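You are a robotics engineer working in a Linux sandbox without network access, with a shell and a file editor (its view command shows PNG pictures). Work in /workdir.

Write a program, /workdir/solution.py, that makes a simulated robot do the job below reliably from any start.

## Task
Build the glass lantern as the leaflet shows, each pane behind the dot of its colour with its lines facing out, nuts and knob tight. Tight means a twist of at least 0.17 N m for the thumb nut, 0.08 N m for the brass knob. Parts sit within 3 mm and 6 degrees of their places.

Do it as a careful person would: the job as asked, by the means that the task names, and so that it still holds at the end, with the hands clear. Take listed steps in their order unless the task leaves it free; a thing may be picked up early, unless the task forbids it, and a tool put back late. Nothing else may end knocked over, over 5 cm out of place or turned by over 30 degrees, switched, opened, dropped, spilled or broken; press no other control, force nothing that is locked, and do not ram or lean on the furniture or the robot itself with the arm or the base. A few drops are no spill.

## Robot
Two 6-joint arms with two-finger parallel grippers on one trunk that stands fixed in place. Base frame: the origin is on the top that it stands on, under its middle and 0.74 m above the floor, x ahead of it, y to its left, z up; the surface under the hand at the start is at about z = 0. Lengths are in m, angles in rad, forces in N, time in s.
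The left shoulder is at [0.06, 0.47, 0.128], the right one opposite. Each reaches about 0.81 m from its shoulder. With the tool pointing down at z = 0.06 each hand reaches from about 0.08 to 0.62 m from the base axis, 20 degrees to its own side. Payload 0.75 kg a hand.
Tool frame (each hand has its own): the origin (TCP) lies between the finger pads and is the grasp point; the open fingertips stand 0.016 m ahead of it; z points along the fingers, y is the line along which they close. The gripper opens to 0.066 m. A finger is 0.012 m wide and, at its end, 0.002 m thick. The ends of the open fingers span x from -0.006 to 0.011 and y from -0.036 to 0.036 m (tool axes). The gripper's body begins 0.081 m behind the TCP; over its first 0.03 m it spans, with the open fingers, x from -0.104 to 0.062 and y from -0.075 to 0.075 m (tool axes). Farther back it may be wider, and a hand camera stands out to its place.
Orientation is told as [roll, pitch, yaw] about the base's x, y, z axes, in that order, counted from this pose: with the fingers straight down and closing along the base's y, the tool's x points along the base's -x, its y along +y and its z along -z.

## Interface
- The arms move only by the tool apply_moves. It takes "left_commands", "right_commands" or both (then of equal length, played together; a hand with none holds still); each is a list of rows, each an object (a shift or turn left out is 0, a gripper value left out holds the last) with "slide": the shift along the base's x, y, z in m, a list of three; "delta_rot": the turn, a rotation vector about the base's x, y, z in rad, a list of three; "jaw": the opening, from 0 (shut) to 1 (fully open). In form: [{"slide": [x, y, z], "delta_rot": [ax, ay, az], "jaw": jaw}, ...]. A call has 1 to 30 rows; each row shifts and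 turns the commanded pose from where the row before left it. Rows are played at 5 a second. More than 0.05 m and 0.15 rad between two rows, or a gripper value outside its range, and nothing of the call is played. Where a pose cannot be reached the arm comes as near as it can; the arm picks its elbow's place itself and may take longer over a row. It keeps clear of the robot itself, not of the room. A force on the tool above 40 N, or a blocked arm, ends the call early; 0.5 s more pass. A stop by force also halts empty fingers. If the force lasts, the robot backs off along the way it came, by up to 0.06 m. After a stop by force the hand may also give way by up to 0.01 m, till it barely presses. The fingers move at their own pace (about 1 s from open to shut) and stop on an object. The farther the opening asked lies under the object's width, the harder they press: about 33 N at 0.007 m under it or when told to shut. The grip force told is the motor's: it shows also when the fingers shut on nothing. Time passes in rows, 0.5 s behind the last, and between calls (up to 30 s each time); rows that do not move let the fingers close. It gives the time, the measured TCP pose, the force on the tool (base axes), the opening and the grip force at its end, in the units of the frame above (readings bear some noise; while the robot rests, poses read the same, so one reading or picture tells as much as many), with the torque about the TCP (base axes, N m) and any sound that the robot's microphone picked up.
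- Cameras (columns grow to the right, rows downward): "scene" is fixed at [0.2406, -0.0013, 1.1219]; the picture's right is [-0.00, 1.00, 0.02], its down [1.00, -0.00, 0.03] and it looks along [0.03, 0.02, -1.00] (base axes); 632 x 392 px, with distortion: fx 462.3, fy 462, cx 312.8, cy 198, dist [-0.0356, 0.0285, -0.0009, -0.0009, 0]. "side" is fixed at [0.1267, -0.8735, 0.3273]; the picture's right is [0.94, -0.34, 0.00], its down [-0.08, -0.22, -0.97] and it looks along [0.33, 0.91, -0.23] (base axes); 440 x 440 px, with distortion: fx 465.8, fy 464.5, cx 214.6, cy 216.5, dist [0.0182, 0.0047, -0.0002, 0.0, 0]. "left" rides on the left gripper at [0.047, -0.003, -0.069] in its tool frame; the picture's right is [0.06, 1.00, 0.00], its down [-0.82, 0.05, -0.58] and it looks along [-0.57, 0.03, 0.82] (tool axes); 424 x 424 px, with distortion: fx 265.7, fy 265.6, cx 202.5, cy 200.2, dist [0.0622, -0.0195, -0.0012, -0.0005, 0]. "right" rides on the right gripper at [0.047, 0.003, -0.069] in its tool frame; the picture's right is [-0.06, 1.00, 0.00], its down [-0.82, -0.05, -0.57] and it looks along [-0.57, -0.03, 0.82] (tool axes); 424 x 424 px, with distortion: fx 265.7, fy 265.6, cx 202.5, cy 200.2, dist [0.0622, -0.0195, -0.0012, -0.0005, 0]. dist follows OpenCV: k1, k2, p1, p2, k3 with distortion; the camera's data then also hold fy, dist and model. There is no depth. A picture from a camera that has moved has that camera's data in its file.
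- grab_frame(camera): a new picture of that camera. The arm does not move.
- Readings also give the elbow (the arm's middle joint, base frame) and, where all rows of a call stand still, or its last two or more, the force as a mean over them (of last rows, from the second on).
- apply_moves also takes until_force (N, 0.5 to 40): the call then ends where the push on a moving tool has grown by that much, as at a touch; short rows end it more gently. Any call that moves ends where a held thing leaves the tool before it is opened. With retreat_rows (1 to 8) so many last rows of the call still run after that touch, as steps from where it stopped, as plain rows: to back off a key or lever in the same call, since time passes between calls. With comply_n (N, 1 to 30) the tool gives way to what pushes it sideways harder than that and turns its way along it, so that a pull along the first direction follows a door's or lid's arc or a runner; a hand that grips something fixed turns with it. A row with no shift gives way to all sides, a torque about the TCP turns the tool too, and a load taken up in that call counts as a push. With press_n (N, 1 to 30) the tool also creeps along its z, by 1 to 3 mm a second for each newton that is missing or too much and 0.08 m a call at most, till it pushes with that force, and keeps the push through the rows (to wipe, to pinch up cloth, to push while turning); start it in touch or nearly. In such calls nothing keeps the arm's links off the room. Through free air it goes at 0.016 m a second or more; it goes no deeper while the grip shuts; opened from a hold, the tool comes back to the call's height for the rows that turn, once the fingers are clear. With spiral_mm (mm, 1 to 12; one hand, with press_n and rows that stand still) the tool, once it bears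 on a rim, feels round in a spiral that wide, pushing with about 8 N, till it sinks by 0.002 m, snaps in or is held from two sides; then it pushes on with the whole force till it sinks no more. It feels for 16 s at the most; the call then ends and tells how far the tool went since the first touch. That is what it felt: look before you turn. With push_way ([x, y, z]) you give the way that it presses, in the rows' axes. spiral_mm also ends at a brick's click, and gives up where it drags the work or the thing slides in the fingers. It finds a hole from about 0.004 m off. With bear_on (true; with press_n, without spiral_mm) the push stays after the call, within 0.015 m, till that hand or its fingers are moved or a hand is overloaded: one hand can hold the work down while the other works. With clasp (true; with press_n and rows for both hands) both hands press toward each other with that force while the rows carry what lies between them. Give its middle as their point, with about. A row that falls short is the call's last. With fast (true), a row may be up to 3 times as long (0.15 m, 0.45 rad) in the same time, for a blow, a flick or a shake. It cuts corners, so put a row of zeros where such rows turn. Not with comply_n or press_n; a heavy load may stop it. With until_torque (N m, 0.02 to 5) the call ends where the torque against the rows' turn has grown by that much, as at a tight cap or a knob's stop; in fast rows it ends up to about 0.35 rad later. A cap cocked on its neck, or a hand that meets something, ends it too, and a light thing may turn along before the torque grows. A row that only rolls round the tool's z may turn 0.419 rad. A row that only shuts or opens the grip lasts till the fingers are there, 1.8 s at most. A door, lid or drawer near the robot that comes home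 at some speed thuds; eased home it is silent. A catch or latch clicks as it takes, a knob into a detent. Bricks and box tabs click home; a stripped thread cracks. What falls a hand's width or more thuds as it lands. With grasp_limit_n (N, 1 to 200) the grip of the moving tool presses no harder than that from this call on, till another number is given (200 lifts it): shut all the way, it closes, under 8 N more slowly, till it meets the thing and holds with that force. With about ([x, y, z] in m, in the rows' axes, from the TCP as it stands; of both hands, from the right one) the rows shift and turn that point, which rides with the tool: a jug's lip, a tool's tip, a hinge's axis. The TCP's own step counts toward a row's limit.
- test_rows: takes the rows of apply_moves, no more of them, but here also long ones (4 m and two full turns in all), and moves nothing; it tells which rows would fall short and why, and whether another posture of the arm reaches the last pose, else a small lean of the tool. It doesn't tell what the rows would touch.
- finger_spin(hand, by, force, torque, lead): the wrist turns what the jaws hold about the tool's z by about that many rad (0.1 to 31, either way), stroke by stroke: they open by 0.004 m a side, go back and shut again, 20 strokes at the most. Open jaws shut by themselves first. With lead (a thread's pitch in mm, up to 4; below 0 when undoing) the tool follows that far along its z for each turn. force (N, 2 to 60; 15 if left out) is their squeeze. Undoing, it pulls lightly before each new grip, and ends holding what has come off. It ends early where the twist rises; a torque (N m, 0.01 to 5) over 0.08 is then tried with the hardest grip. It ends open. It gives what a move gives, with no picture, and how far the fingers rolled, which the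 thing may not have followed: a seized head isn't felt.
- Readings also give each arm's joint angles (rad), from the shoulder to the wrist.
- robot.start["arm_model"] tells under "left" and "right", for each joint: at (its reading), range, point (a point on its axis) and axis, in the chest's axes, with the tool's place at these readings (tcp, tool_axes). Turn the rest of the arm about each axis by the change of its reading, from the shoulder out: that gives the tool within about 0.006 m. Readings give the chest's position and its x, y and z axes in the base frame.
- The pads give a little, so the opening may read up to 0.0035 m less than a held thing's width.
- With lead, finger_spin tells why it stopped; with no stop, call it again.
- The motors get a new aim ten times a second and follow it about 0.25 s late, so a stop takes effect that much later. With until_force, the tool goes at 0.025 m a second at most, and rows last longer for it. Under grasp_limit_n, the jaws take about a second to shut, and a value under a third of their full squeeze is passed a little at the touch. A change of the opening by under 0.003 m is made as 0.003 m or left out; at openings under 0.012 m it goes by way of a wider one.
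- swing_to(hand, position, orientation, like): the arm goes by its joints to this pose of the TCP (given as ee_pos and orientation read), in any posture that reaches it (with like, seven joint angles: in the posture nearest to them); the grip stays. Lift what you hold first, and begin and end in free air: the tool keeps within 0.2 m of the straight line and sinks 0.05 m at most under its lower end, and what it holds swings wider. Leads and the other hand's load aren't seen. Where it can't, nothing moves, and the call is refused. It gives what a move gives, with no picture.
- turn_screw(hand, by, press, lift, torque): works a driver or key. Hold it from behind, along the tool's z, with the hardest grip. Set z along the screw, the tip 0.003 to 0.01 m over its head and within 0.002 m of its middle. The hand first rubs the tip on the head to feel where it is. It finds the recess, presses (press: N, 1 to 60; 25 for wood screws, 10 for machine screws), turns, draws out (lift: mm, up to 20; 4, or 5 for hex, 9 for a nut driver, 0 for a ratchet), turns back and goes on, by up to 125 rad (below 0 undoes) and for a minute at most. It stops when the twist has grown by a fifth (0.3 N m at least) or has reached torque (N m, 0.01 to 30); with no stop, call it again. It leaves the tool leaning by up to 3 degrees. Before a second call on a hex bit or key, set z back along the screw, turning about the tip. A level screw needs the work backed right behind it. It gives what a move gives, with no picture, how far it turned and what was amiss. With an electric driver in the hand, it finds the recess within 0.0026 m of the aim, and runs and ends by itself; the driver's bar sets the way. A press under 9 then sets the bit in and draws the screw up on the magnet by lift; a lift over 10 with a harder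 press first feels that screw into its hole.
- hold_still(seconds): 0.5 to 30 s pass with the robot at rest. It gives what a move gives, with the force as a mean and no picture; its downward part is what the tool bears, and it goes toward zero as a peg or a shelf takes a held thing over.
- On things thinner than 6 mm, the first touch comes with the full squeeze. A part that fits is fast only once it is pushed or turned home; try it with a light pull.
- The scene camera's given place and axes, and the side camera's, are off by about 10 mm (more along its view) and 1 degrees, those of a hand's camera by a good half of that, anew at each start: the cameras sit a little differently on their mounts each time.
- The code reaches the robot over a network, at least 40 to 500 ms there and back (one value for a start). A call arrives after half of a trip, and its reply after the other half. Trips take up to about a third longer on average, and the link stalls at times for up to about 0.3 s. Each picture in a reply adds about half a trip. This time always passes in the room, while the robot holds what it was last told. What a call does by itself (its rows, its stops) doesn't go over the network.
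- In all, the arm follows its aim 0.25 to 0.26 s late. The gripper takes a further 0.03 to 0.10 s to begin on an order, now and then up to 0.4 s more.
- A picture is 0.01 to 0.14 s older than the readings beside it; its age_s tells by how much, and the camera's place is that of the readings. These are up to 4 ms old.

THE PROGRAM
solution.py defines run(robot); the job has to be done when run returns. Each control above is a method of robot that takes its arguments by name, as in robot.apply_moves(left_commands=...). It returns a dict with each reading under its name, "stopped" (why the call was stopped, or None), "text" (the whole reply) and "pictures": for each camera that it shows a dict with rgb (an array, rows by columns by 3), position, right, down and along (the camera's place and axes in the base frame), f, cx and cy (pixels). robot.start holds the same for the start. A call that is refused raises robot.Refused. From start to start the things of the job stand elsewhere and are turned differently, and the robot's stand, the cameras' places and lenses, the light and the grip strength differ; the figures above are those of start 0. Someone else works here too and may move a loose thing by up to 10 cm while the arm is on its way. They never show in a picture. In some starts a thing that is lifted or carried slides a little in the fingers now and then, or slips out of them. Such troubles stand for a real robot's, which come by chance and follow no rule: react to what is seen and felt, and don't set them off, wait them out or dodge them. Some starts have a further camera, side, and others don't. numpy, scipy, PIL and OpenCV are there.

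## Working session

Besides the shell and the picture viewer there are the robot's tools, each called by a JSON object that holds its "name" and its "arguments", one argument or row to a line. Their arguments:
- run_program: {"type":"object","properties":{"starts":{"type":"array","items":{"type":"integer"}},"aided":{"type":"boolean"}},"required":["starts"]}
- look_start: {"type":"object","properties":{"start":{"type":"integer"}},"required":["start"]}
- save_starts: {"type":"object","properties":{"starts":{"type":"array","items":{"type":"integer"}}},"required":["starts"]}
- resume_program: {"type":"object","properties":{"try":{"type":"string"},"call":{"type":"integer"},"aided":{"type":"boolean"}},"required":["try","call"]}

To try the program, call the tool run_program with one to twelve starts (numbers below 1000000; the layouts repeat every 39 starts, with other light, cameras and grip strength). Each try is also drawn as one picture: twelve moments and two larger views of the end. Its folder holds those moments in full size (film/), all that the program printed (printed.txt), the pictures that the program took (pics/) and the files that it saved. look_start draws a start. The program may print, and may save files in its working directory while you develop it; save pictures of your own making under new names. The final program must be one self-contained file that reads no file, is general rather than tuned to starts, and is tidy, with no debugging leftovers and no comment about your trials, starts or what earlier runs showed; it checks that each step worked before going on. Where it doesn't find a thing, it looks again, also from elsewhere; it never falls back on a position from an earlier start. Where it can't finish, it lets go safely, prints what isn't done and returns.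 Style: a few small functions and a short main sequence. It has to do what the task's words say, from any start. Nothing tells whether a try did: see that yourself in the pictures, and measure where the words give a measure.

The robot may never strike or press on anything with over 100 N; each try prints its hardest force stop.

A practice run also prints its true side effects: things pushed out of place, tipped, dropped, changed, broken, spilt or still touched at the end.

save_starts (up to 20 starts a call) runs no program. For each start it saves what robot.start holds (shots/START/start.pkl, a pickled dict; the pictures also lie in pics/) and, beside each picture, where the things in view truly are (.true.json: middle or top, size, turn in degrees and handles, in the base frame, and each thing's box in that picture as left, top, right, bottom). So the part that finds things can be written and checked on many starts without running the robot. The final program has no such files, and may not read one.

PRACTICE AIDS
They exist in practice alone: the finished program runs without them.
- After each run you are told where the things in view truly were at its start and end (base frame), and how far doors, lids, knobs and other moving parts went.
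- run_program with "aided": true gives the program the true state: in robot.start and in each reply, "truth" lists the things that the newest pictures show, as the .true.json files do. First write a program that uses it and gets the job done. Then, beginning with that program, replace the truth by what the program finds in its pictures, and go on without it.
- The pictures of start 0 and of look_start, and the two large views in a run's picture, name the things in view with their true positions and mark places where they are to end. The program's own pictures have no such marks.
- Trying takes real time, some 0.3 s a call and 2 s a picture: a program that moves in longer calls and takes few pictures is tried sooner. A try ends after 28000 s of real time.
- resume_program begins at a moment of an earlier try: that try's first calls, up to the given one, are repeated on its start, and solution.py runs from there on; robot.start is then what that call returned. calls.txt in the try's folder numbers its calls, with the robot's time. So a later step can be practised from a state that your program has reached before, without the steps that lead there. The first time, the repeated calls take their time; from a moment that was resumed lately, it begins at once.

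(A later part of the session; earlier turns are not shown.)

```bash
cd /workdir && cat src/j_build.py
```

```text
# ---------------------------------------------------------------- building

Seat = collections.namedtuple("Seat", "name kind anchor local entry colour", defaults=[None])
LOOSE_FITS = ("cup", "candle", "cap")
LEVER = {"pane": 0.029, "ring": ROD_CIRCLE, "post": 0.015}
PROBES = [[0 * X, 0 * X]] + [[0 * X] + [r * heading(a * np.pi / 2) for a in (1, 3, 0, 2, 0.5, 2.5, 1.5, 3.5)] for r in (1, 2)]


def seats_of(dots):
    """The leaflet's steps after the first: which part goes where, and how far above its seat its guide begins."""
    return ([Seat("cup", "cup", "base", pose(BASE_TOP * Z), 0.005), Seat("candle", "candle", "base", pose(0.0255 * Z), 0.0265)]
            + [Seat("post %d" % (k + 1), "post", "base", upright(RODS[k] + BASE_TOP * Z, (k + 3.5) * SIXTH), ROD_TOPS[k] - BASE_TOP)
               for k in range(6)]
            + [Seat(colour + " pane", "pane", "base", upright(PANE_CIRCLE * heading(k * SIXTH) + RAIL_TOP * Z, (k - 1.5) * SIXTH),
                    EAVES - RAIL_TOP, colour) for k, colour in enumerate(dots)]
            + [Seat("top ring", "ring", "base", pose(EAVES * Z), max(ROD_TOPS) - EAVES)]
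            + [Seat("thumb nut %d" % (k // 2 + 1), "nut", "base", pose(RODS[k] + ROOF * Z), ROD_TOPS[k] - ROOF) for k in (1, 3, 5)]
            + [Seat("cap", "cap", "ring", pose(0.0032 * Z), 0.0048), Seat("knob", "knob", "cap", pose(0.0366 * Z), 0.008)])


def locate(bench, seat):
    return bench.seated(seat.anchor)[0].pose @ seat.local


def read_lines(bench, pane):
    """Looks at both faces of a pane, and turns its pose so that its y axis leaves the lined one."""
    arm, marks = bench.nearer_arm(pane.pose), []
    for _ in range(2):
        pane.pose = pane.pose @ upright(0 * Z, np.pi)
        facing, target = bearing(-pane.pose[:3, 1]), carry(pane.pose, 0.085 * Z)
        poses = (viewpoint(arm, target, facing + skew, tipping(facing + skew, lean), distance)
                 for distance, lean, skew in itertools.product((0.2, 0.25), (0.4, 0.2), (0, 0.35, -0.35)))
        travel(bench, arm, first_free(bench, arm, poses), opening=OPEN)
        view = snap(arm)
        T, _ = refit(bench, [view], pane, [0.003] * 3 + [FIXED] * 3)
        marks.append(lines_on(view, T))
    if marks[0] > marks[1]:
        pane.pose = pane.pose @ upright(0 * Z, np.pi)


def fetch(bench, seat):
    """Takes the part for a seat, by way of a place on the table if no one arm can do it. Gives the part."""
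    def best_way(parts):
        ways = [plan(bench, part, locate(bench, seat), seat.entry + 0.012, seat.kind in THREADS) for part in parts]
        return min(ways, key=lambda way: way.cost)

    parts = [part for part in bench.loose(seat.kind) if part.colour == seat.colour]
    if not parts:
        raise Trouble("no %s was found" % seat.kind)
    if seat.kind == "pane":
        read_lines(bench, parts[0])
    for part in parts:
        if part.lying:
            stand_up(bench, part)
    way = best_way(parts)
    if not way.arm and not HANDLING[seat.kind].turns:
        owner = bench.nearer_arm(locate(bench, seat))
        part = min(parts, key=lambda part: owner.span(part.pose[:3, 3]))
        mover = bench.nearer_arm(part.pose)
        shift_part(bench, plan_shift(
            bench, part, lambda spots: 30 * (owner.span(spots) - 0.555).clip(0) + 5 * (mover.span(spots) - 0.555).clip(0),
            lambda spot: best_way([Part(part.kind, spot)]).cost))
        way = best_way([part])
    if not way.arm:
        raise Trouble("no arm can bring the %s to its place" % seat.kind)
    way.part.seat = seat._replace(local=seat.local @ inv(locate(bench, seat)) @ way.seat)
    bench.builder = way.arm
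    take(bench, way)
    return way.part


def post_watcher(bench, arm, part):
    """Brings the other hand's camera to where it sees the mouth of a part's guide from the side."""
    watcher, seat, hold = bench.other(arm), locate(bench, part.seat), inv(part.pose) @ arm.tcp
    mouth = carry(seat, part.seat.entry * Z)
    heights = np.linspace(-0.02, max(0.05, offset_of(part, seat)[0][2] + 0.01), 5)
    sweep = [solid for height, turn in itertools.product(heights, np.arange(10 if part.kind in THREADS else 1) * np.pi / 5)
             for solid in hand(arm.within_reach(seat @ upright(height * Z, turn) @ hold, mouth), 0.045)]
    across = arm.tcp[:3, 0 if part.kind in ("post", "pane", "ring") else 1]
    options = sorted(itertools.product(watcher.radial(mouth) + np.arange(-4, 5) * 0.25, (0.3, 0.45, 0.6),
                                       (0.2, 0.225, 0.25, 0.28), (0.35, 0.5, 0.65)),
                     key=lambda o: 0.7 * abs(heading(o[0]) @ across) + 0.1 * abs(o[0] - watcher.radial(mouth))
                     + 1.5 * o[1] + 8 * o[2] + abs(o[3] - 0.5) + 2 * sum(max(0, 0.7 - abs(wrap(o[0] - a))) for a in part.watched_from))
    poses = (viewpoint(watcher, mouth, azimuth, tipping(azimuth, np.pi / 2 - dip - ahead), distance, ahead)
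             for azimuth, dip, distance, ahead in options)
    watcher.go(*route(bench, watcher, first_free(bench, watcher, poses, sweep)), opening=OPEN)
    bench.watcher, bench.mismatch = watcher, pose()
    part.watched_from = [bearing(-watcher.tcp[:3, 0])]


def both_views(bench, arm, part):
    """Pictures by the hand that works on a part and by the one that watches it."""
    if not bench.watcher:
        post_watcher(bench, arm, part)
    own, side = snap(arm), snap(bench.watcher)
    side.pose = bench.mismatch @ side.pose
    side.blinds += fingers(inv(side.pose) @ arm.tcp, arm.opening)
    return [own, side]


def match(bench, views, body):
    """Fits the lantern, the watcher's camera and one part to both views at once.

    Gives the share of the part's outline that was found, or 1 where too little of it can show to doubt it."""
    (part,), before = body.things, views[1].pose
    marks, others = landmarks(bench, part)
    frame = upright(carry(locate(bench, part.seat), part.seat.entry * Z))
    bodies = [Body(bench.built, frame, LANTERN_FREEDOM), Body(views[1:], frame, [0.003] * 3 + [0.005] * 3), body]
    bodies += [Body([cap], cap.pose, [0.002] * 2 + [FIXED] * 4) for cap in marks if cap.kind == "cap"]
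    hits, _ = adjust(views, [part] + marks, bodies, others=others)
    bench.mismatch = views[1].pose @ inv(before) @ bench.mismatch
    if share_of(np.concatenate(hits[1:])) < 0.35:
        raise Trouble("the lantern is no longer where it was seen")
    return share_of(hits[0]) if len(hits[0]) > 35 else 1.0


def in_seat(part):
    """A part in its guide as a body."""
    play = 0.002 if part.kind in LOOSE_FITS else 0.0007
    return Body([part], part.pose, [play, play, 0.003, FIXED, FIXED, 0.05 if part.handling.turns else FIXED])


def see_offset(bench, arm, doubt=0.72):
    """Looks with both hands, and gives the held part's shift and turn from its seat."""
    part = arm.held
    views = both_views(bench, arm, part)
    if match(bench, views, in_fingers(arm)) < doubt:
        see_held(bench, arm, views)
        if match(bench, views, in_fingers(arm)) < 0.6 * LOOKS[part.kind].share:
            raise Trouble("the %s is not seen in the fingers" % part.seat.name)
    arm.grip = inv(arm.tcp) @ part.pose
    return offset_of(part, locate(bench, part.seat))


def over_seat(bench, arm, height, aside=np.zeros(3)):
    """The tool pose that has the held part at a height over its seat."""
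    seat = arm.held.seat
    return carrying(arm, locate(bench, seat) @ pose(aside), height, seat.entry)


def hover(bench, arm):
    seat = arm.held.seat
    travel(bench, arm, over_seat(bench, arm, max(seat.entry + 0.03, max(ROD_TOPS) + 0.015 - locate(bench, seat)[2, 3])))
    see_offset(bench, arm)


def line_up(bench, arm, probe):
    """Brings the held part just over the mouth of its guide, till the picture shows it there. Gives the gap."""
    seat, play = arm.held.seat, arm.held.handling.play
    aside = 1.4 * play * probe
    for attempt in range(12):
        arm.go(*[over_seat(bench, arm, seat.entry + height, aside) for height in (0.012, 0.004)], stride=0.004)
        shift, turn = see_offset(bench, arm)
        miss = norm((shift - aside)[:2] * ([0.6, 1] if seat.kind == "pane" else 1)) + 0.5 * abs(turn) * LEVER.get(seat.kind, 0)
        if miss < play * (1 + attempt / 8):
            break
    return shift[2] - seat.entry


def lower(bench, arm):
    """Lowers the held part for as long as it follows; tells whether it got to its seat."""
    def slide(start, end):
        levels = np.linspace(start, end, 4 + int(abs(end - start) / 0.005))
        arm.follow([over_seat(bench, arm, level) for level in levels], learn=0)

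    seat, stalls = arm.held.seat, 0
    last = seat.entry
    while True:
        shift, _ = see_offset(bench, arm, 0.4)
        height, shallow = shift[2], seat.entry - shift[2] < min(0.015, max(0.005, seat.entry / 3))
        if norm(shift[:2]) > 0.0045:
            rise(arm, seat.entry + 0.004 - height)
            return False
        if height < min(0.003 + 0.0003 * stalls, seat.entry / 2):
            return True
        if height > last - 0.002:
            if shallow:
                return False
            stalls += 1
        if stalls > 3:
            slide(height, seat.entry + 0.01)
            raise Trouble("the %s sticks" % seat.name)
        slide(height - 0.003, max(height - (0.02 if shallow or stalls else 1), -0.004 * (1 + min(stalls, 2))))
        last = height


def centre(bench, arm):
    """Sets a part that has play on its seat down again, till it stands in the middle."""
    for _ in range(3 * (arm.held.kind in LOOSE_FITS)):
        if norm(offset_of(arm.held, locate(bench, arm.held.seat))[0][:2]) > 0.0014:
            arm.alight(over_seat(bench, arm, -0.0005))
            see_offset(bench, arm, 0.4)


def insert(bench, arm):
    """Finds the mouth of the guide with the held part, and lowers the part to its seat."""
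    for probes in PROBES:
        hover(bench, arm)
        for probe in probes:
            sink(arm, line_up(bench, arm, probe) + 0.009)
            if lower(bench, arm):
                return centre(bench, arm)
    raise Trouble("the %s does not go in" % arm.held.seat.name)


def height_of(bench, part):
    return offset_of(part, locate(bench, part.seat))[0][2]


def see_seated(bench, arm, part):
    """Measures a part in its guide with both hands; gives the share of its outline that was found."""
    height = height_of(bench, part)
    height *= part.kind in THREADS or 0.003 < height < 0.007
    part.pose = lifted(locate(bench, part.seat), np.clip(height, 0, 0.007))
    return match(bench, both_views(bench, arm, part), in_seat(part))


def is_seated(bench, arm, part):
    """Whether a part is seen in its guide."""
    return see_seated(bench, arm, part) > 0.9 * LOOKS[part.kind].share


def settle(bench, arm, part):
    """Takes hold again of a part that is in its guide but off its seat, and works it into place."""
    twist = -0.1 * np.sign(offset_of(part, locate(bench, part.seat))[1]) * (part.kind == "post")
    close_in(bench, arm, part, inv(arm.grip), [0.02], see_seated, part.handling.force)
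    part.seated = False
    arm.go(turned_about(arm.tcp, part.pose[:3, 3], twist * Z), learn=0)
    if height_of(bench, part) > 0.002:
        sink(arm, height_of(bench, part) + 0.005)
    centre(bench, arm)
    let_go(arm)
    part.seated = True


def leave(bench, arm, part):
    """Draws the open hand off a part and checks that the part sits on its seat; sets it right if it is a little off."""
    for play in (0.0016, 0.002, 0.0026):
        rise(arm, 0.045)
        part.seated = is_seated(bench, arm, part)
        shift, turn = offset_of(part, locate(bench, part.seat))
        if part.seated and norm(shift) < 0.003 and abs(turn) < 0.1 and (part.kind not in LOOSE_FITS or norm(shift[:2]) < play):
            part.pose = locate(bench, part.seat) @ pose(shift * [1, 1, 0] * (part.kind == "cap"))
            return
        if not part.seated or part.kind in THREADS:
            break
        settle(bench, arm, part)
    raise Trouble("the %s is not in its place" % part.seat.name)


# ---------------------------------------------------------------- screwing

# The twists are the wrist's readings, so they allow for its friction; the push keeps the cap from turning with the knob.
Thread = collections.namedtuple("Thread", "enough plenty push")
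THREADS = {"nut": Thread(0.3, 0.36, 0), "knob": Thread(0.17, 0.23, 11)}
PITCH, FLAT, ACROSS_FLATS = 0.001, np.pi / 4, 0.0233


def stroke_for(bench, arm, T):
    """The turn about the upright, by whole flats of a nut, that winds the wrist back from a pose, and the stroke from there."""
    angles = np.linspace(-2.78, 2.78, 38) - arm.readings_for(T)[5]
    free = [gap(hand(T @ upright(0 * Z, angle), 0.04), bench.fixtures) > 0.012 for angle in angles]
    runs = [[angle for angle, _ in run] for clear, run in itertools.groupby(zip(angles, free), lambda x: x[1]) if clear]
    longest = max(runs, key=len, default=[0])
    back = FLAT * np.floor(-longest[0] / FLAT)
    if longest[-1] + back < 0.3:
        raise Trouble("the hand has no room to turn")
    return back, longest[-1] + back


def turn_wrist(arm, aim, angle, **options):
    """Turns the wrist alone, clockwise, on from the joints' commands in aim."""
    aims = np.tile(aim, (2 + int(abs(angle) / 0.14), 1))
    aims[:, 5] += np.linspace(0, angle, len(aims))
    arm.play(aims, **options)
    if not is_holding(arm, arm.held):
        raise Trouble("the %s has slipped from the fingers" % arm.held.kind)


def roll(arm, angle, push, **options):
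    """Turns the wrist while the arm pushes down so many newtons."""
    turn_wrist(arm, arm.q + friction(arm.q)[0] + push * give(arm.q), angle, **options)


def tighten(arm, stroke, thread):
    """Turns the held part on in short steps, till the twist is there or the fingers slip; tells whether it is tight."""
    start, end, twist, peak = arm.tcp, arm.q[5] + stroke, 0, 0
    roll(arm, 0, thread.push)
    while arm.q[5] < end - 0.15:
        turn_wrist(arm, arm.aim, 0.1 if twist > 0.12 else 0.2, pause=2)
        if norm((arm.tcp - start)[:3, 3]) > 0.0065:
            break
        twist = arm.reply[arm.side + "_wrist_torque"][2]
        peak = max(peak, twist)
        if peak > thread.plenty or peak > max(thread.enough, twist + 0.05):
            break
    return peak > thread.enough


def check_square(arm):
    if arm.grip[2, 2] > -np.cos(0.17):
        raise Trouble("the %s has tipped in the fingers" % arm.held.kind)


def start_thread(bench, arm):
    """Sets the held part on its thread and gives it a first turn; it has to be seen upright and well down the thread."""
    part = arm.held
    check_square(arm)
    back, stroke = stroke_for(bench, arm, over_seat(bench, arm, 0))
    part.seat = part.seat._replace(local=part.seat.local @ upright(0 * Z, back))
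    hover(bench, arm)
    for probe in PROBES[0] + PROBES[1]:
        check_square(arm)
        sink(arm, line_up(bench, arm, probe) + 0.008)
        wound = arm.q[5]
        roll(arm, stroke, 6, until_torque=0.15)
        shift, _ = see_offset(bench, arm)
        if shift[2] < part.seat.entry - 0.0014 and norm(shift[:2]) < 0.003 and part.pose[2, 2] > np.cos(0.17):
            return arm.relax()
        roll(arm, wound - arm.q[5], 0)
    raise Trouble("the %s does not take its thread" % part.seat.name)


def regrip(bench, arm, part, height, on_corners):
    """Winds the open hand back and grips a part on its thread; gives the stroke that the wrist has from there."""
    seat = locate(bench, part.seat)
    azimuth = bearing(-(inv(seat) @ arm.tcp)[:3, 0]) + on_corners * FLAT / 2
    back, stroke = stroke_for(bench, arm, seat @ hold_of(part.kind, azimuth))
    part.pose, hold = lifted(seat, max(0, height)), hold_of(part.kind, azimuth + back)
    if norm((part.pose @ hold - arm.tcp)[:3, 3]) > 0.02:
        travel(bench, arm, lifted(part.pose @ hold, 0.03), opening=0.045)
        see_seated(bench, arm, part)
    close_in(bench, arm, part, hold, [], see_seated, 33)
    return stroke


def fasten(bench, arm, part):
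    """Turns a part down its thread, stroke by stroke, till it is tight."""
    thread, height, on_corners, tight = THREADS[part.kind], height_of(bench, part), False, False
    total = idle = 0
    while not tight:
        if total > 90 or idle > 25:
            raise Trouble("the %s does not get tight" % part.seat.name)
        stroke = regrip(bench, arm, part, height, on_corners)
        height, wound = (height + 2 * height_of(bench, part)) / 3, arm.q[5]
        if height < 0.0021:
            tight = tighten(arm, stroke, thread._replace(push=thread.push * (1 + max(0, idle - 6) / 25)))
        else:
            roll(arm, stroke, 4, until_torque=0.15)
        turned, on_corners = arm.q[5] - wound, arm.opening > ACROSS_FLATS
        arm.relax()
        let_go(arm)
        total, idle = total + max(1, turned), idle + max(1, turned) * (height < 0.0006)
        height -= PITCH * turned / (2 * np.pi)


# ---------------------------------------------------------------- the job

def install(bench, seat):
    """Brings a part to its seat and checks it there; takes up the work where an earlier attempt left it."""
    part = next((part for part in bench.seated(seat.kind) if part.seat.name == seat.name), None)
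    bench.workpiece = part = part or bench.builder.held or fetch(bench, seat)
    if not part.seated:
        (start_thread if seat.kind in THREADS else insert)(bench, bench.builder)
        let_go(bench.builder)
        part.seated = True
    if seat.kind in THREADS:
        fasten(bench, bench.builder, part)
    leave(bench, bench.builder, part)
    bench.workpiece = None


def free_hands(bench):
    """Opens each hand, unless it carries a part, and raises it."""
    for arm in bench.arms:
        arm.relax()
        if arm.held and (arm.held.seated or not is_holding(arm, arm.held)):
            let_go(arm)
        elif not arm.held:
            arm.jaws(min(OPEN, arm.opening + 0.012))
    for arm in bench.arms:
        if arm.tcp[2, 3] < 0.22 and arm is not bench.watcher:
            rise(arm, 0.23 - arm.tcp[2, 3])


def stayed(bench, arm, part):
    """Whether a part that has left the fingers at its guide is seen in it, on a second look."""
    if apart(part.pose, locate(bench, part.seat)) > 0.01:
        return False
    travel(bench, arm, arm.within_reach(lifted(locate(bench, part.seat), 0.045) @ inv(arm.grip)), opening=part.handling.clear)
    part.seated = is_seated(bench, arm, part)
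    return part.seated


def recover(bench, attempt):
    """Sorts things out after a mishap; unless the part is still in hand or in its guide, looks over the table anew."""
    part, bench.workpiece = bench.workpiece, None
    free_hands(bench)
    if part and attempt % 2 and (bench.builder.held or stayed(bench, bench.builder, part)):
        return
    for arm in bench.arms:
        if arm.held:
            put_away(bench, arm)
    if bench.dots:
        take_stock(bench)
    if part and part.seated:
        stayed(bench, bench.builder, part)


def persist(bench, step, *arguments):
    """Tries a step, and tries again after a mishap."""
    for attempt in range(8):
        try:
            if attempt:
                recover(bench, attempt)
            return step(bench, *arguments)
        except Trouble as trouble:
            print("Trouble:", trouble)
    raise Trouble("too many mishaps")


def withdraw(bench):
    """Stands whatever is still in hand on the table, and parks both arms."""
    free_hands(bench)
    for arm in bench.arms:
        if arm.held:
            put_away(bench, arm)
        park(bench, arm)


def run(robot):
    bench, undone = Bench(robot), ["everything"]
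    try:
        persist(bench, place_base)
        undone = [seat.name for seat in seats_of(bench.dots)]
        for seat in seats_of(bench.dots):
            persist(bench, install, seat)
            undone.remove(seat.name)
    except Trouble:
        print("Not done:", ", ".join(undone))
    try:
        persist(bench, withdraw)
    except Trouble:
        print("Not done: the hands are not parked")
```

```bash
cd /workdir && for n in 101 111 127 129 133; do echo == $n; grep -n "moved" tmp/dry$n.txt | cut -c1-200 | tail -2; done; cat src/a_geometry.py src/b_arm.py src/f_bench.py
```

```text
== 101
174:  0 moved cap [ 0.5739 -0.3557  0.    ] 1.0
181:  0 moved knob [ 0.4911 -0.105   0.012 ] 6.123233995736766e-17
== 111
186:  0 moved cap [ 0.4868 -0.4314  0.    ] 1.0
193:  0 moved knob [ 0.5485 -0.2188  0.012 ] 6.123233995736766e-17
== 127
178:  0 moved cap [ 0.3886 -0.4162  0.    ] 1.0
185:  0 moved knob [ 0.4608 -0.1147  0.012 ] 6.123233995736766e-17
== 129
178:  0 moved cap [ 0.444  -0.2755  0.    ] 1.0
185:  0 moved knob [ 0.6049 -0.2566  0.012 ] 6.123233995736766e-17
== 133
190:  0 moved cap [ 0.5793 -0.3461  0.    ] 1.0
197:  0 moved knob [ 0.0693 -0.1028  0.012 ] 6.123233995736766e-17
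"""Builds the glass lantern with two arms, guided by 3-D outline models fitted to the pictures.

Poses are 4 x 4 matrices in the base frame. A part's own origin is the middle of its underside.
"""
import collections
import copy
import functools
import itertools

import cv2
import numpy as np
from numpy.linalg import inv, norm
from scipy import ndimage
from scipy.optimize import least_squares, linear_sum_assignment
from scipy.spatial import ConvexHull
from scipy.spatial.transform import Rotation

X, Y, Z = np.eye(3)
DOWN = np.diag([-1.0, 1.0, -1.0])
SIXTH = np.pi / 3


class Trouble(Exception):
    """A step did not work out."""


# ---------------------------------------------------------------- geometry

def rot(vector):
    return cv2.Rodrigues(np.array(vector, float))[0]


def pose(position=(0, 0, 0), axes=np.eye(3)):
    T = np.eye(4)
    T[:3, :3], T[:3, 3] = axes, position
    return T


def motion(six):
    return pose(six[:3], rot(six[3:]))


def six_of(T):
    return np.r_[T[:3, 3], Rotation.from_matrix(T[:3, :3]).as_rotvec()]


def upright(position, yaw=0.0):
    return pose(position, rot(Z * yaw))


def lifted(T, height):
    return pose(Z * height) @ T


def turned_about(T, pivot, vector):
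    return pose(pivot, rot(vector)) @ pose(-pivot) @ T


def carry(T, points):
    return points @ T[:3, :3].T + T[:3, 3]


def heading(angle):
    return np.stack([np.cos(angle), np.sin(angle), np.zeros_like(angle)], -1)


def bearing(vector):
    return np.arctan2(vector[1], vector[0])


def wrap(angle, period=2 * np.pi):
    return (angle + period / 2) % period - period / 2


def apart(A, B):
    """Level distance between the origins of two poses."""
    return norm(A[:2, 3] - B[:2, 3])


def tool_axes(azimuth, lean=np.zeros(3)):
    """Fingers down and the camera facing the azimuth, then tipped by the level rotation vector lean."""
    return rot(lean) @ rot(Z * azimuth) @ DOWN


def tipping(towards, angle):
    """The lean that points the fingers by an angle towards an azimuth."""
    return angle * heading(towards - np.pi / 2)


def lean_of(T):
    axis = np.cross(-Z, T[:3, 2])
    return axis * np.arctan2(norm(axis), -T[2, 2]) / max(norm(axis), 1e-12)


class Solid:
    """A convex body, kept as its bounding planes and as points along its edges."""

    def __init__(self, corners):
        corners = np.array(corners, float)
        hull = ConvexHull(corners)
        self.planes = hull.equations[np.unique(hull.equations.round(6), axis=0, return_index=True)[1]]
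        touches = np.abs(corners @ self.planes[:, :3].T + self.planes[:, 3]) < 1e-6
        points = np.vstack([np.linspace(corners[i], corners[j], 2 + int(norm(corners[i] - corners[j]) / 0.01))
                            for i, j in itertools.combinations(hull.vertices, 2)
                            if (touches[i] & touches[j]).sum() > 1])
        self.points = points[np.unique((points / 0.006).round(), axis=0, return_index=True)[1]]
        self.middle = corners.mean(0)
        self.radius = norm(corners - self.middle, axis=1).max()

    def at(self, T):
        moved = copy.copy(self)
        moved.planes, moved.points, moved.middle = self.planes @ inv(T), carry(T, self.points), carry(T, self.middle)
        return moved

    def distance(self, points):
        return (points @ self.planes[:, :3].T + self.planes[:, 3]).max(-1)

    def hides(self, points, eye, margin):
        """Which of the points lie behind the body, grown by the margin, as seen from the eye."""
        outside = points @ self.planes[:, :3].T + self.planes[:, 3] - margin
        rate = (eye - points) @ self.planes[:, :3].T
        crossing = -outside / np.where(rate == 0, 1e-12, rate)
        return np.where(rate < 0, crossing, 0).max(1).clip(0) < np.where(rate < 0, 1, crossing).min(1).clip(None, 1)


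def box(xs, ys, zs):
    return Solid(list(itertools.product(xs, ys, zs)))


def lathe(profile, at=np.zeros(3), sides=12):
    """A convex body of revolution from (radius, height) pairs."""
    around = heading(np.arange(sides) * 2 * np.pi / sides)
    return Solid(np.vstack([at + r * around + z * Z for r, z in profile]))


def gap(bodies, obstacles, enough=0.03):
    """The least distance between two lists of solids, as far as it is less than enough."""
    for a, b in itertools.product(bodies, obstacles):
        if b.distance(a.middle) - a.radius < enough and a.distance(b.middle) - b.radius < enough:
            enough = min(enough, a.distance(b.points).min(), b.distance(a.points).min())
    return enough


# ---------------------------------------------------------------- the arms

JOINT_LOW = np.array([-3.0, -1.5, 0.2, -2.8, 0.3, -3.02])
JOINT_HIGH = np.array([3.0, 1.36, 2.8, 2.8, 2.12, 3.02])
WRIST_REACH = 0.595
OPEN = 0.066
FINGER = Solid([(x * half, y, z) for half, ys, z in [(0.0065, (0, 0.002), 0.016), (0.03, (0.002, 0.025), -0.048),
                                                     (0.022, (0.002, 0.028), -0.081)] for x in (-1, 1) for y in ys])
HAND = [box((-0.033, 0.033), (-0.078, 0.078), (-0.112, -0.081)),
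        box((-0.045, 0.045), (-0.05, 0.05), (-0.24, -0.112)),
        box((0.03, 0.063), (-0.013, 0.013), (-0.11, -0.066)),
        box((-0.105, -0.03), (-0.025, 0.025), (-0.15, -0.09))]
HAND_POINTS = np.vstack([FINGER.points * [side, side, 1] + side * 0.03 * Y for side in (1, -1)] + [part.points for part in HAND])


def fingers(T, opening):
    return [FINGER.at(T @ pose(side * opening / 2 * Y, np.diag([side, side, 1]))) for side in (1, -1)]


def hand(T, opening):
    return fingers(T, opening) + [solid.at(T) for solid in HAND]


def friction(q):
    """The middle and the half width of the band within which a joint does not follow its command."""
    forearm = np.sin(q[1] + q[2])
    load = np.sin(q[1]) + forearm
    return (np.array([0, 3.8 * forearm - 18 * load, -6.8 * forearm, 0, 0, 0]) / 1000,
            np.array([2.2, 4.3 + 10.5 * load, 8.5, 1.7, 4.5, 2]) / 1000)


def give(q):
    """How far the commands must lie beyond the joints for each newton that the upright tool pushes down with."""
    forearm = np.sin(q[1] + q[2])
    return np.array([0, np.sin(q[1]) + forearm, forearm, 0, 0, 0]) * 0.0023


def rows_between(A, B):
    slide, turn = B[:3, 3] - A[:3, 3], six_of(B @ inv(A))[3:]
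    count = 1 + int(max(norm(slide) / 0.048, norm(turn) / 0.145))
    return [{"slide": list(slide / count), "delta_rot": list(turn / count)} for _ in range(count)]


class Arm:
    """One arm, moved in true poses: its joint offsets and its friction are made up for here."""

    def __init__(self, robot, side):
        self.robot, self.side = robot, side
        model = robot.start["arm_model"][side]
        chain = np.vstack([np.array(model["point"])[[1, 3, 5]], model["tcp"]])
        self.shoulder = chain[0] + robot.start["chest position"]
        self.links = norm(np.diff(chain, axis=0), axis=1)
        self.feet = [lathe([(0.117, 0), (0.117, 0.07), (0.09, 0.095)], self.shoulder * [1, 1, 0], 24),
                     lathe([(0.058, 0), (0.058, 0.075)], sides=24)]
        self.offsets, self.shift = np.zeros(6), np.zeros(3)
        self.sightings = []
        self.held = None
        self.grip = None
        self.read(robot.start)
        self.bracket = inv(self.tcp) @ camera_pose(robot.start["pictures"][side])
        self.mount = self.bracket
        self.aim = self.resting_aim

    def forward(self, q):
        T = pose(self.shoulder, rot(Z * q[0]) @ rot(Y * q[1])) @ pose(Z * self.links[0], rot(Y * q[2]))
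        return T @ pose(Z * self.links[1], rot(Z * q[3]) @ rot(Y * q[4])) @ pose(Z * self.links[2], rot(Z * q[5]))

    def wrist(self, T):
        return T[:3, 3] - self.links[2] * T[:3, 2] - self.shoulder

    def joints(self, T):
        wrist, (upper, fore, _) = self.wrist(T), self.links
        elbow = np.arccos(np.clip((wrist @ wrist - upper ** 2 - fore ** 2) / (2 * upper * fore), -1, 1))
        pitch = np.arctan2(norm(wrist[:2]), wrist[2]) - np.arctan2(fore * np.sin(elbow), upper + fore * np.cos(elbow))
        M = (rot(Z * bearing(wrist)) @ rot(Y * (pitch + elbow))).T @ T[:3, :3]
        return np.array([bearing(wrist), pitch, elbow, np.arctan2(M[1, 2], M[0, 2]),
                         np.arccos(np.clip(M[2, 2], -1, 1)), np.arctan2(M[2, 1], -M[2, 0])])

    def readings_for(self, T):
        return wrap(self.joints(T) - self.offsets)

    def reaches(self, T):
        """Whether the joints allow a pose, and the robot does not take it to be too near the arm's foot or the trunk's."""
        q = self.readings_for(T)
        for foot in self.feet:
            if foot.distance(T[:3, 3]) < 0.1 and foot.distance(carry(self.forward(q), HAND_POINTS)).min() < 0:
                return False
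        return norm(self.wrist(T)) < WRIST_REACH + 0.001 and (JOINT_LOW < q).all() and (q < JOINT_HIGH).all()

    def within_reach(self, T, pivot=None):
        """The pose, tipped about the pivot just as far as the arm's length and the bend of its wrist need."""
        pivot = T[:3, 3] if pivot is None else pivot
        for _ in range(40):
            wrist = self.wrist(T)
            excess = norm(wrist) - WRIST_REACH
            if excess > 1e-4:
                gain = np.cross(wrist / norm(wrist), wrist + self.shoulder - pivot) * [1, 1, 0]
                T = turned_about(T, pivot, gain / norm(gain) * min(0.05, excess / norm(gain)))
                continue
            q = self.joints(T)
            overbent = q[4] - self.offsets[4] - JOINT_HIGH[4]
            if overbent < 0:
                break
            T = turned_about(T, pivot, T[:3, :3] @ rot(-q[5] * Z) @ Y * -min(0.05, overbent + 0.002))
        return T

    def span(self, points):
        """The level distance from the shoulder."""
        return norm((points - self.shoulder)[..., :2], axis=-1)

    def radial(self, position):
        return bearing(position - self.shoulder)

    @property
    def tcp(self):
        return self.forward(self.q + self.offsets)

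    @property
    def resting_aim(self):
        """About where the robot itself sets the joints' commands, at the start and after a stop."""
        return self.q + 1.2 * friction(self.q)[0]

    def read(self, reply):
        axes = Rotation.from_euler("xyz", reply[self.side + "_orientation"]).as_matrix() @ DOWN
        self.reading = pose(reply[self.side + "_ee_pos"], axes)
        self.q = self.joints(pose(self.shift) @ self.reading)
        self.opening = reply[self.side + "_gripper_width"]
        self.reply = reply
        self.carry_along()

    def carry_along(self):
        if self.held:
            self.held.pose = self.tcp @ self.grip

    def attitude(self, T):
        """A pose as position, lean and an azimuth that counts whole turns the way the wrist joint does."""
        lean, q = lean_of(T), self.readings_for(T)
        azimuth = bearing((rot(-lean) @ T[:3, :3] @ DOWN)[:, 0])
        return np.r_[T[:3, 3], lean, q[0] - q[5] + wrap(azimuth - q[0] + q[5])]

    def line(self, A, B, stride=0.035):
        """Evenly spaced poses from A (left out) to B."""
        a, b = self.attitude(A), self.attitude(B)
        count = 1 + int(max(norm((b - a)[:3]) / stride, norm((b - a)[3:]) / 0.12))
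        return [self.within_reach(pose(s[:3], tool_axes(s[6], s[3:6]))) for s in np.linspace(a, b, count + 1)[1:]]

    def command(self, rows, **options):
        self.read(self.robot.apply_moves(**{self.side + "_commands": rows}, **options))
        if self.reply["stopped"] or "out of reach" in self.reply["text"]:
            self.aim = self.resting_aim
            return False
        return True

    def play(self, aims, opening=None, pause=1, **options):
        """Takes the joints' commands through the aims; tells whether nothing stopped it."""
        rows = []
        for aim in aims:
            rows += rows_between(self.forward(self.aim), self.forward(aim))
            self.aim = aim
        rows += [{"slide": [0, 0, 0]} for _ in range(pause)]
        if opening is not None:
            rows[0]["jaw"] = opening / OPEN
        return all(self.command(rows[first:first + 30], **options) for first in range(0, len(rows), 30))

    def follow(self, path, opening=None, learn=0.3):
        """Moves through the poses, and learns this share of what the arm is left off the last one."""
        aims, q = [], self.q
        for T in path:
            goal = self.readings_for(T)
            sag, band = friction(goal)
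            aims.append(goal + sag + np.clip(20 * (goal - q), -band, band))
            q = (q + goal) / 2
        if not self.play(aims, opening):
            raise Trouble(self.reply["stopped"] or "the %s arm does not get there" % self.side)
        self.aim = self.aim - learn * (goal - self.q)

    def go(self, *goals, stride=0.035, **options):
        """Moves in straight lines through the goals, easing into the last."""
        path = [self.tcp]
        for goal in goals:
            path += self.line(path[-1], goal, stride)
        a, b = self.attitude(path[-2]), self.attitude(path[-1])
        if norm(a - b) > 0.008:
            path[-1:-1] = [pose(s[:3], tool_axes(s[6], s[3:6])) for s in (b + 0.4 * (a - b), b + 0.1 * (a - b))]
        self.follow(path[1:], **options)

    def alight(self, T):
        """Comes down on a pose from above, the last of the way by what the readings show to be left."""
        self.go(*[self.within_reach(lifted(T, height)) for height in (0.01, 0.0025)], stride=0.01)
        for _ in range(5):
            if (self.tcp - T)[2, 3] < 0.0009 or not self.play([self.aim + 0.8 * (self.readings_for(T) - self.q)]):
                break

    def relax(self):
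        """Takes back any push, by commanding the pose that the arm is in."""
        self.play([self.q + friction(self.q)[0]])

    def jaws(self, opening, force=None):
        limit = {} if force is None else {"grasp_limit_n": force}
        self.command([{"jaw": opening / OPEN}], **limit)


# ---------------------------------------------------------------- the bench

CELL = 0.002
CELLS = np.dstack(np.meshgrid(np.arange(-0.03, 0.82, CELL), np.arange(-0.64, 0.64, CELL), [0.0], indexing="ij"))
LOW_THINGS = Solid([(x, y, z) for x in (-0.1, 0.9) for y in (-0.9, 0.9) for z in (0, 0.05)])


class Bench:
    """The arms, and all that is known to stand on the table."""

    def __init__(self, robot):
        self.arms = [Arm(robot, "left"), Arm(robot, "right")]
        self.base = Part("base", pose())
        self.parts, self.places, self.dots, self.letdowns = [], [], [], []
        self.stands = [lathe([(0.046, 0), (0.046, 0.05)]), lathe([(0.022, 0), (0.022, 0.6)])]
        self.stands += [lathe([(0.1, 0), (0.1, 0.07), (0.08, 0.1)], arm.shoulder * [1, 1, 0]) for arm in self.arms]
        self.walls = []
        self.clutter = np.ones(CELLS.shape[:2])
        self.surveys = 0
        self.builder, self.watcher, self.workpiece = self.arms[0], None, None
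        self.mismatch = pose()

    @property
    def fixtures(self):
        return self.stands + self.walls

    def obstacles(self, *without):
        return self.fixtures + solids_of(part for part in self.parts if part not in without)

    def other(self, arm):
        return self.arms[arm is self.arms[0]]

    def nearer_arm(self, T):
        return min(self.arms, key=lambda arm: arm.span(T[:3, 3]))

    def loose(self, kind):
        return [part for part in self.parts if part.kind == kind and not part.seated]

    def seated(self, kind):
        return [part for part in self.parts if part.kind == kind and part.seated]

    @property
    def built(self):
        return [part for part in self.parts if part.seated]

    def from_clutter(self, points):
        """How far points on the table are from the holders and from things that are no part of the job."""
        cells = np.moveaxis((points - CELLS[0, 0])[..., :2] / CELL, -1, 0)
        return ndimage.map_coordinates(self.clutter, cells, order=1, mode="nearest")

    def room(self, points, *without):
        """How far points on the table are from anything at all."""
        distances = [solid.distance(points + Z * 0.007) for solid in self.obstacles(*without)]
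        return np.min(distances + [self.from_clutter(points)], axis=0)

    def shift_lantern(self, change):
        for part in self.built:
            part.pose = change @ part.pose


def load_of(arm, T, opening):
    """The hand and what it holds, at a pose, with room for that to slide down in the fingers."""
    held = [solid.at(lifted(T @ arm.grip, -slide)) for solid in arm.held.shape.solids for slide in (0, 0.012)] if arm.held else []
    return hand(T, opening) + held


def park_pose(arm):
    return pose(arm.shoulder * [1, 1.17, 0] + [0.19, 0, 0.28], tool_axes(0.0))


def route(bench, arm, goal):
    """Corners of a way to the goal that rises, crosses over everything and comes down."""
    other, start, ways = bench.other(arm), arm.tcp, []
    obstacles = bench.obstacles(arm.held) + [LOW_THINGS] + hand(other.tcp, other.opening)
    homeward = (park_pose(arm) - (start + goal) / 2)[:3, 3] * [1, 1, 0]
    for detour, height in itertools.product((0 * X, homeward / 4, homeward / 2, 0.1 * X), (0.1, 0.15, 0.19, 0.23, 0.27, 0.31)):
        corners = [arm.within_reach(lifted(T, max(0, height - T[2, 3]))) for T in (start, goal)]
        if detour.any():
            line = arm.line(*corners)
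            corners.insert(1, arm.within_reach(pose(detour) @ line[len(line) // 2]))
        path = [T for pair in zip(corners, corners[1:]) for T in arm.line(*pair)]
        room = 0.03
        for T in path:
            room = gap(load_of(arm, T, OPEN), obstacles, room) if arm.reaches(T) else -1
            if room < 0:
                break
        ways.append((room, corners))
        if room > 0.022:
            break
    room, corners = max(ways, key=lambda way: round(way[0] / 0.003))
    if room < 0:
        raise Trouble("no free way for the %s arm" % arm.side)
    return corners + [goal] * int(corners[-1][2, 3] > goal[2, 3] + 0.001)


def park(bench, arm):
    if apart(arm.tcp, park_pose(arm)) > 0.05:
        arm.go(*route(bench, arm, park_pose(arm)), opening=None if arm.held else OPEN)


def travel(bench, arm, goal, **options):
    bench.watcher = None
    park(bench, bench.other(arm))
    arm.go(*route(bench, arm, goal), **options)


def first_free(bench, arm, poses, others=()):
    """The first of some poses that the open hand can take with room to spare."""
    obstacles = bench.obstacles() + [LOW_THINGS] + list(others)
    for T in poses:
        if arm.reaches(T) and (arm.wrist(T) + arm.shoulder)[0] > 0.03 and gap(hand(T, OPEN), obstacles) > 0.025:
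            return T
    raise Trouble("the %s hand has no room to look from" % arm.side)
```

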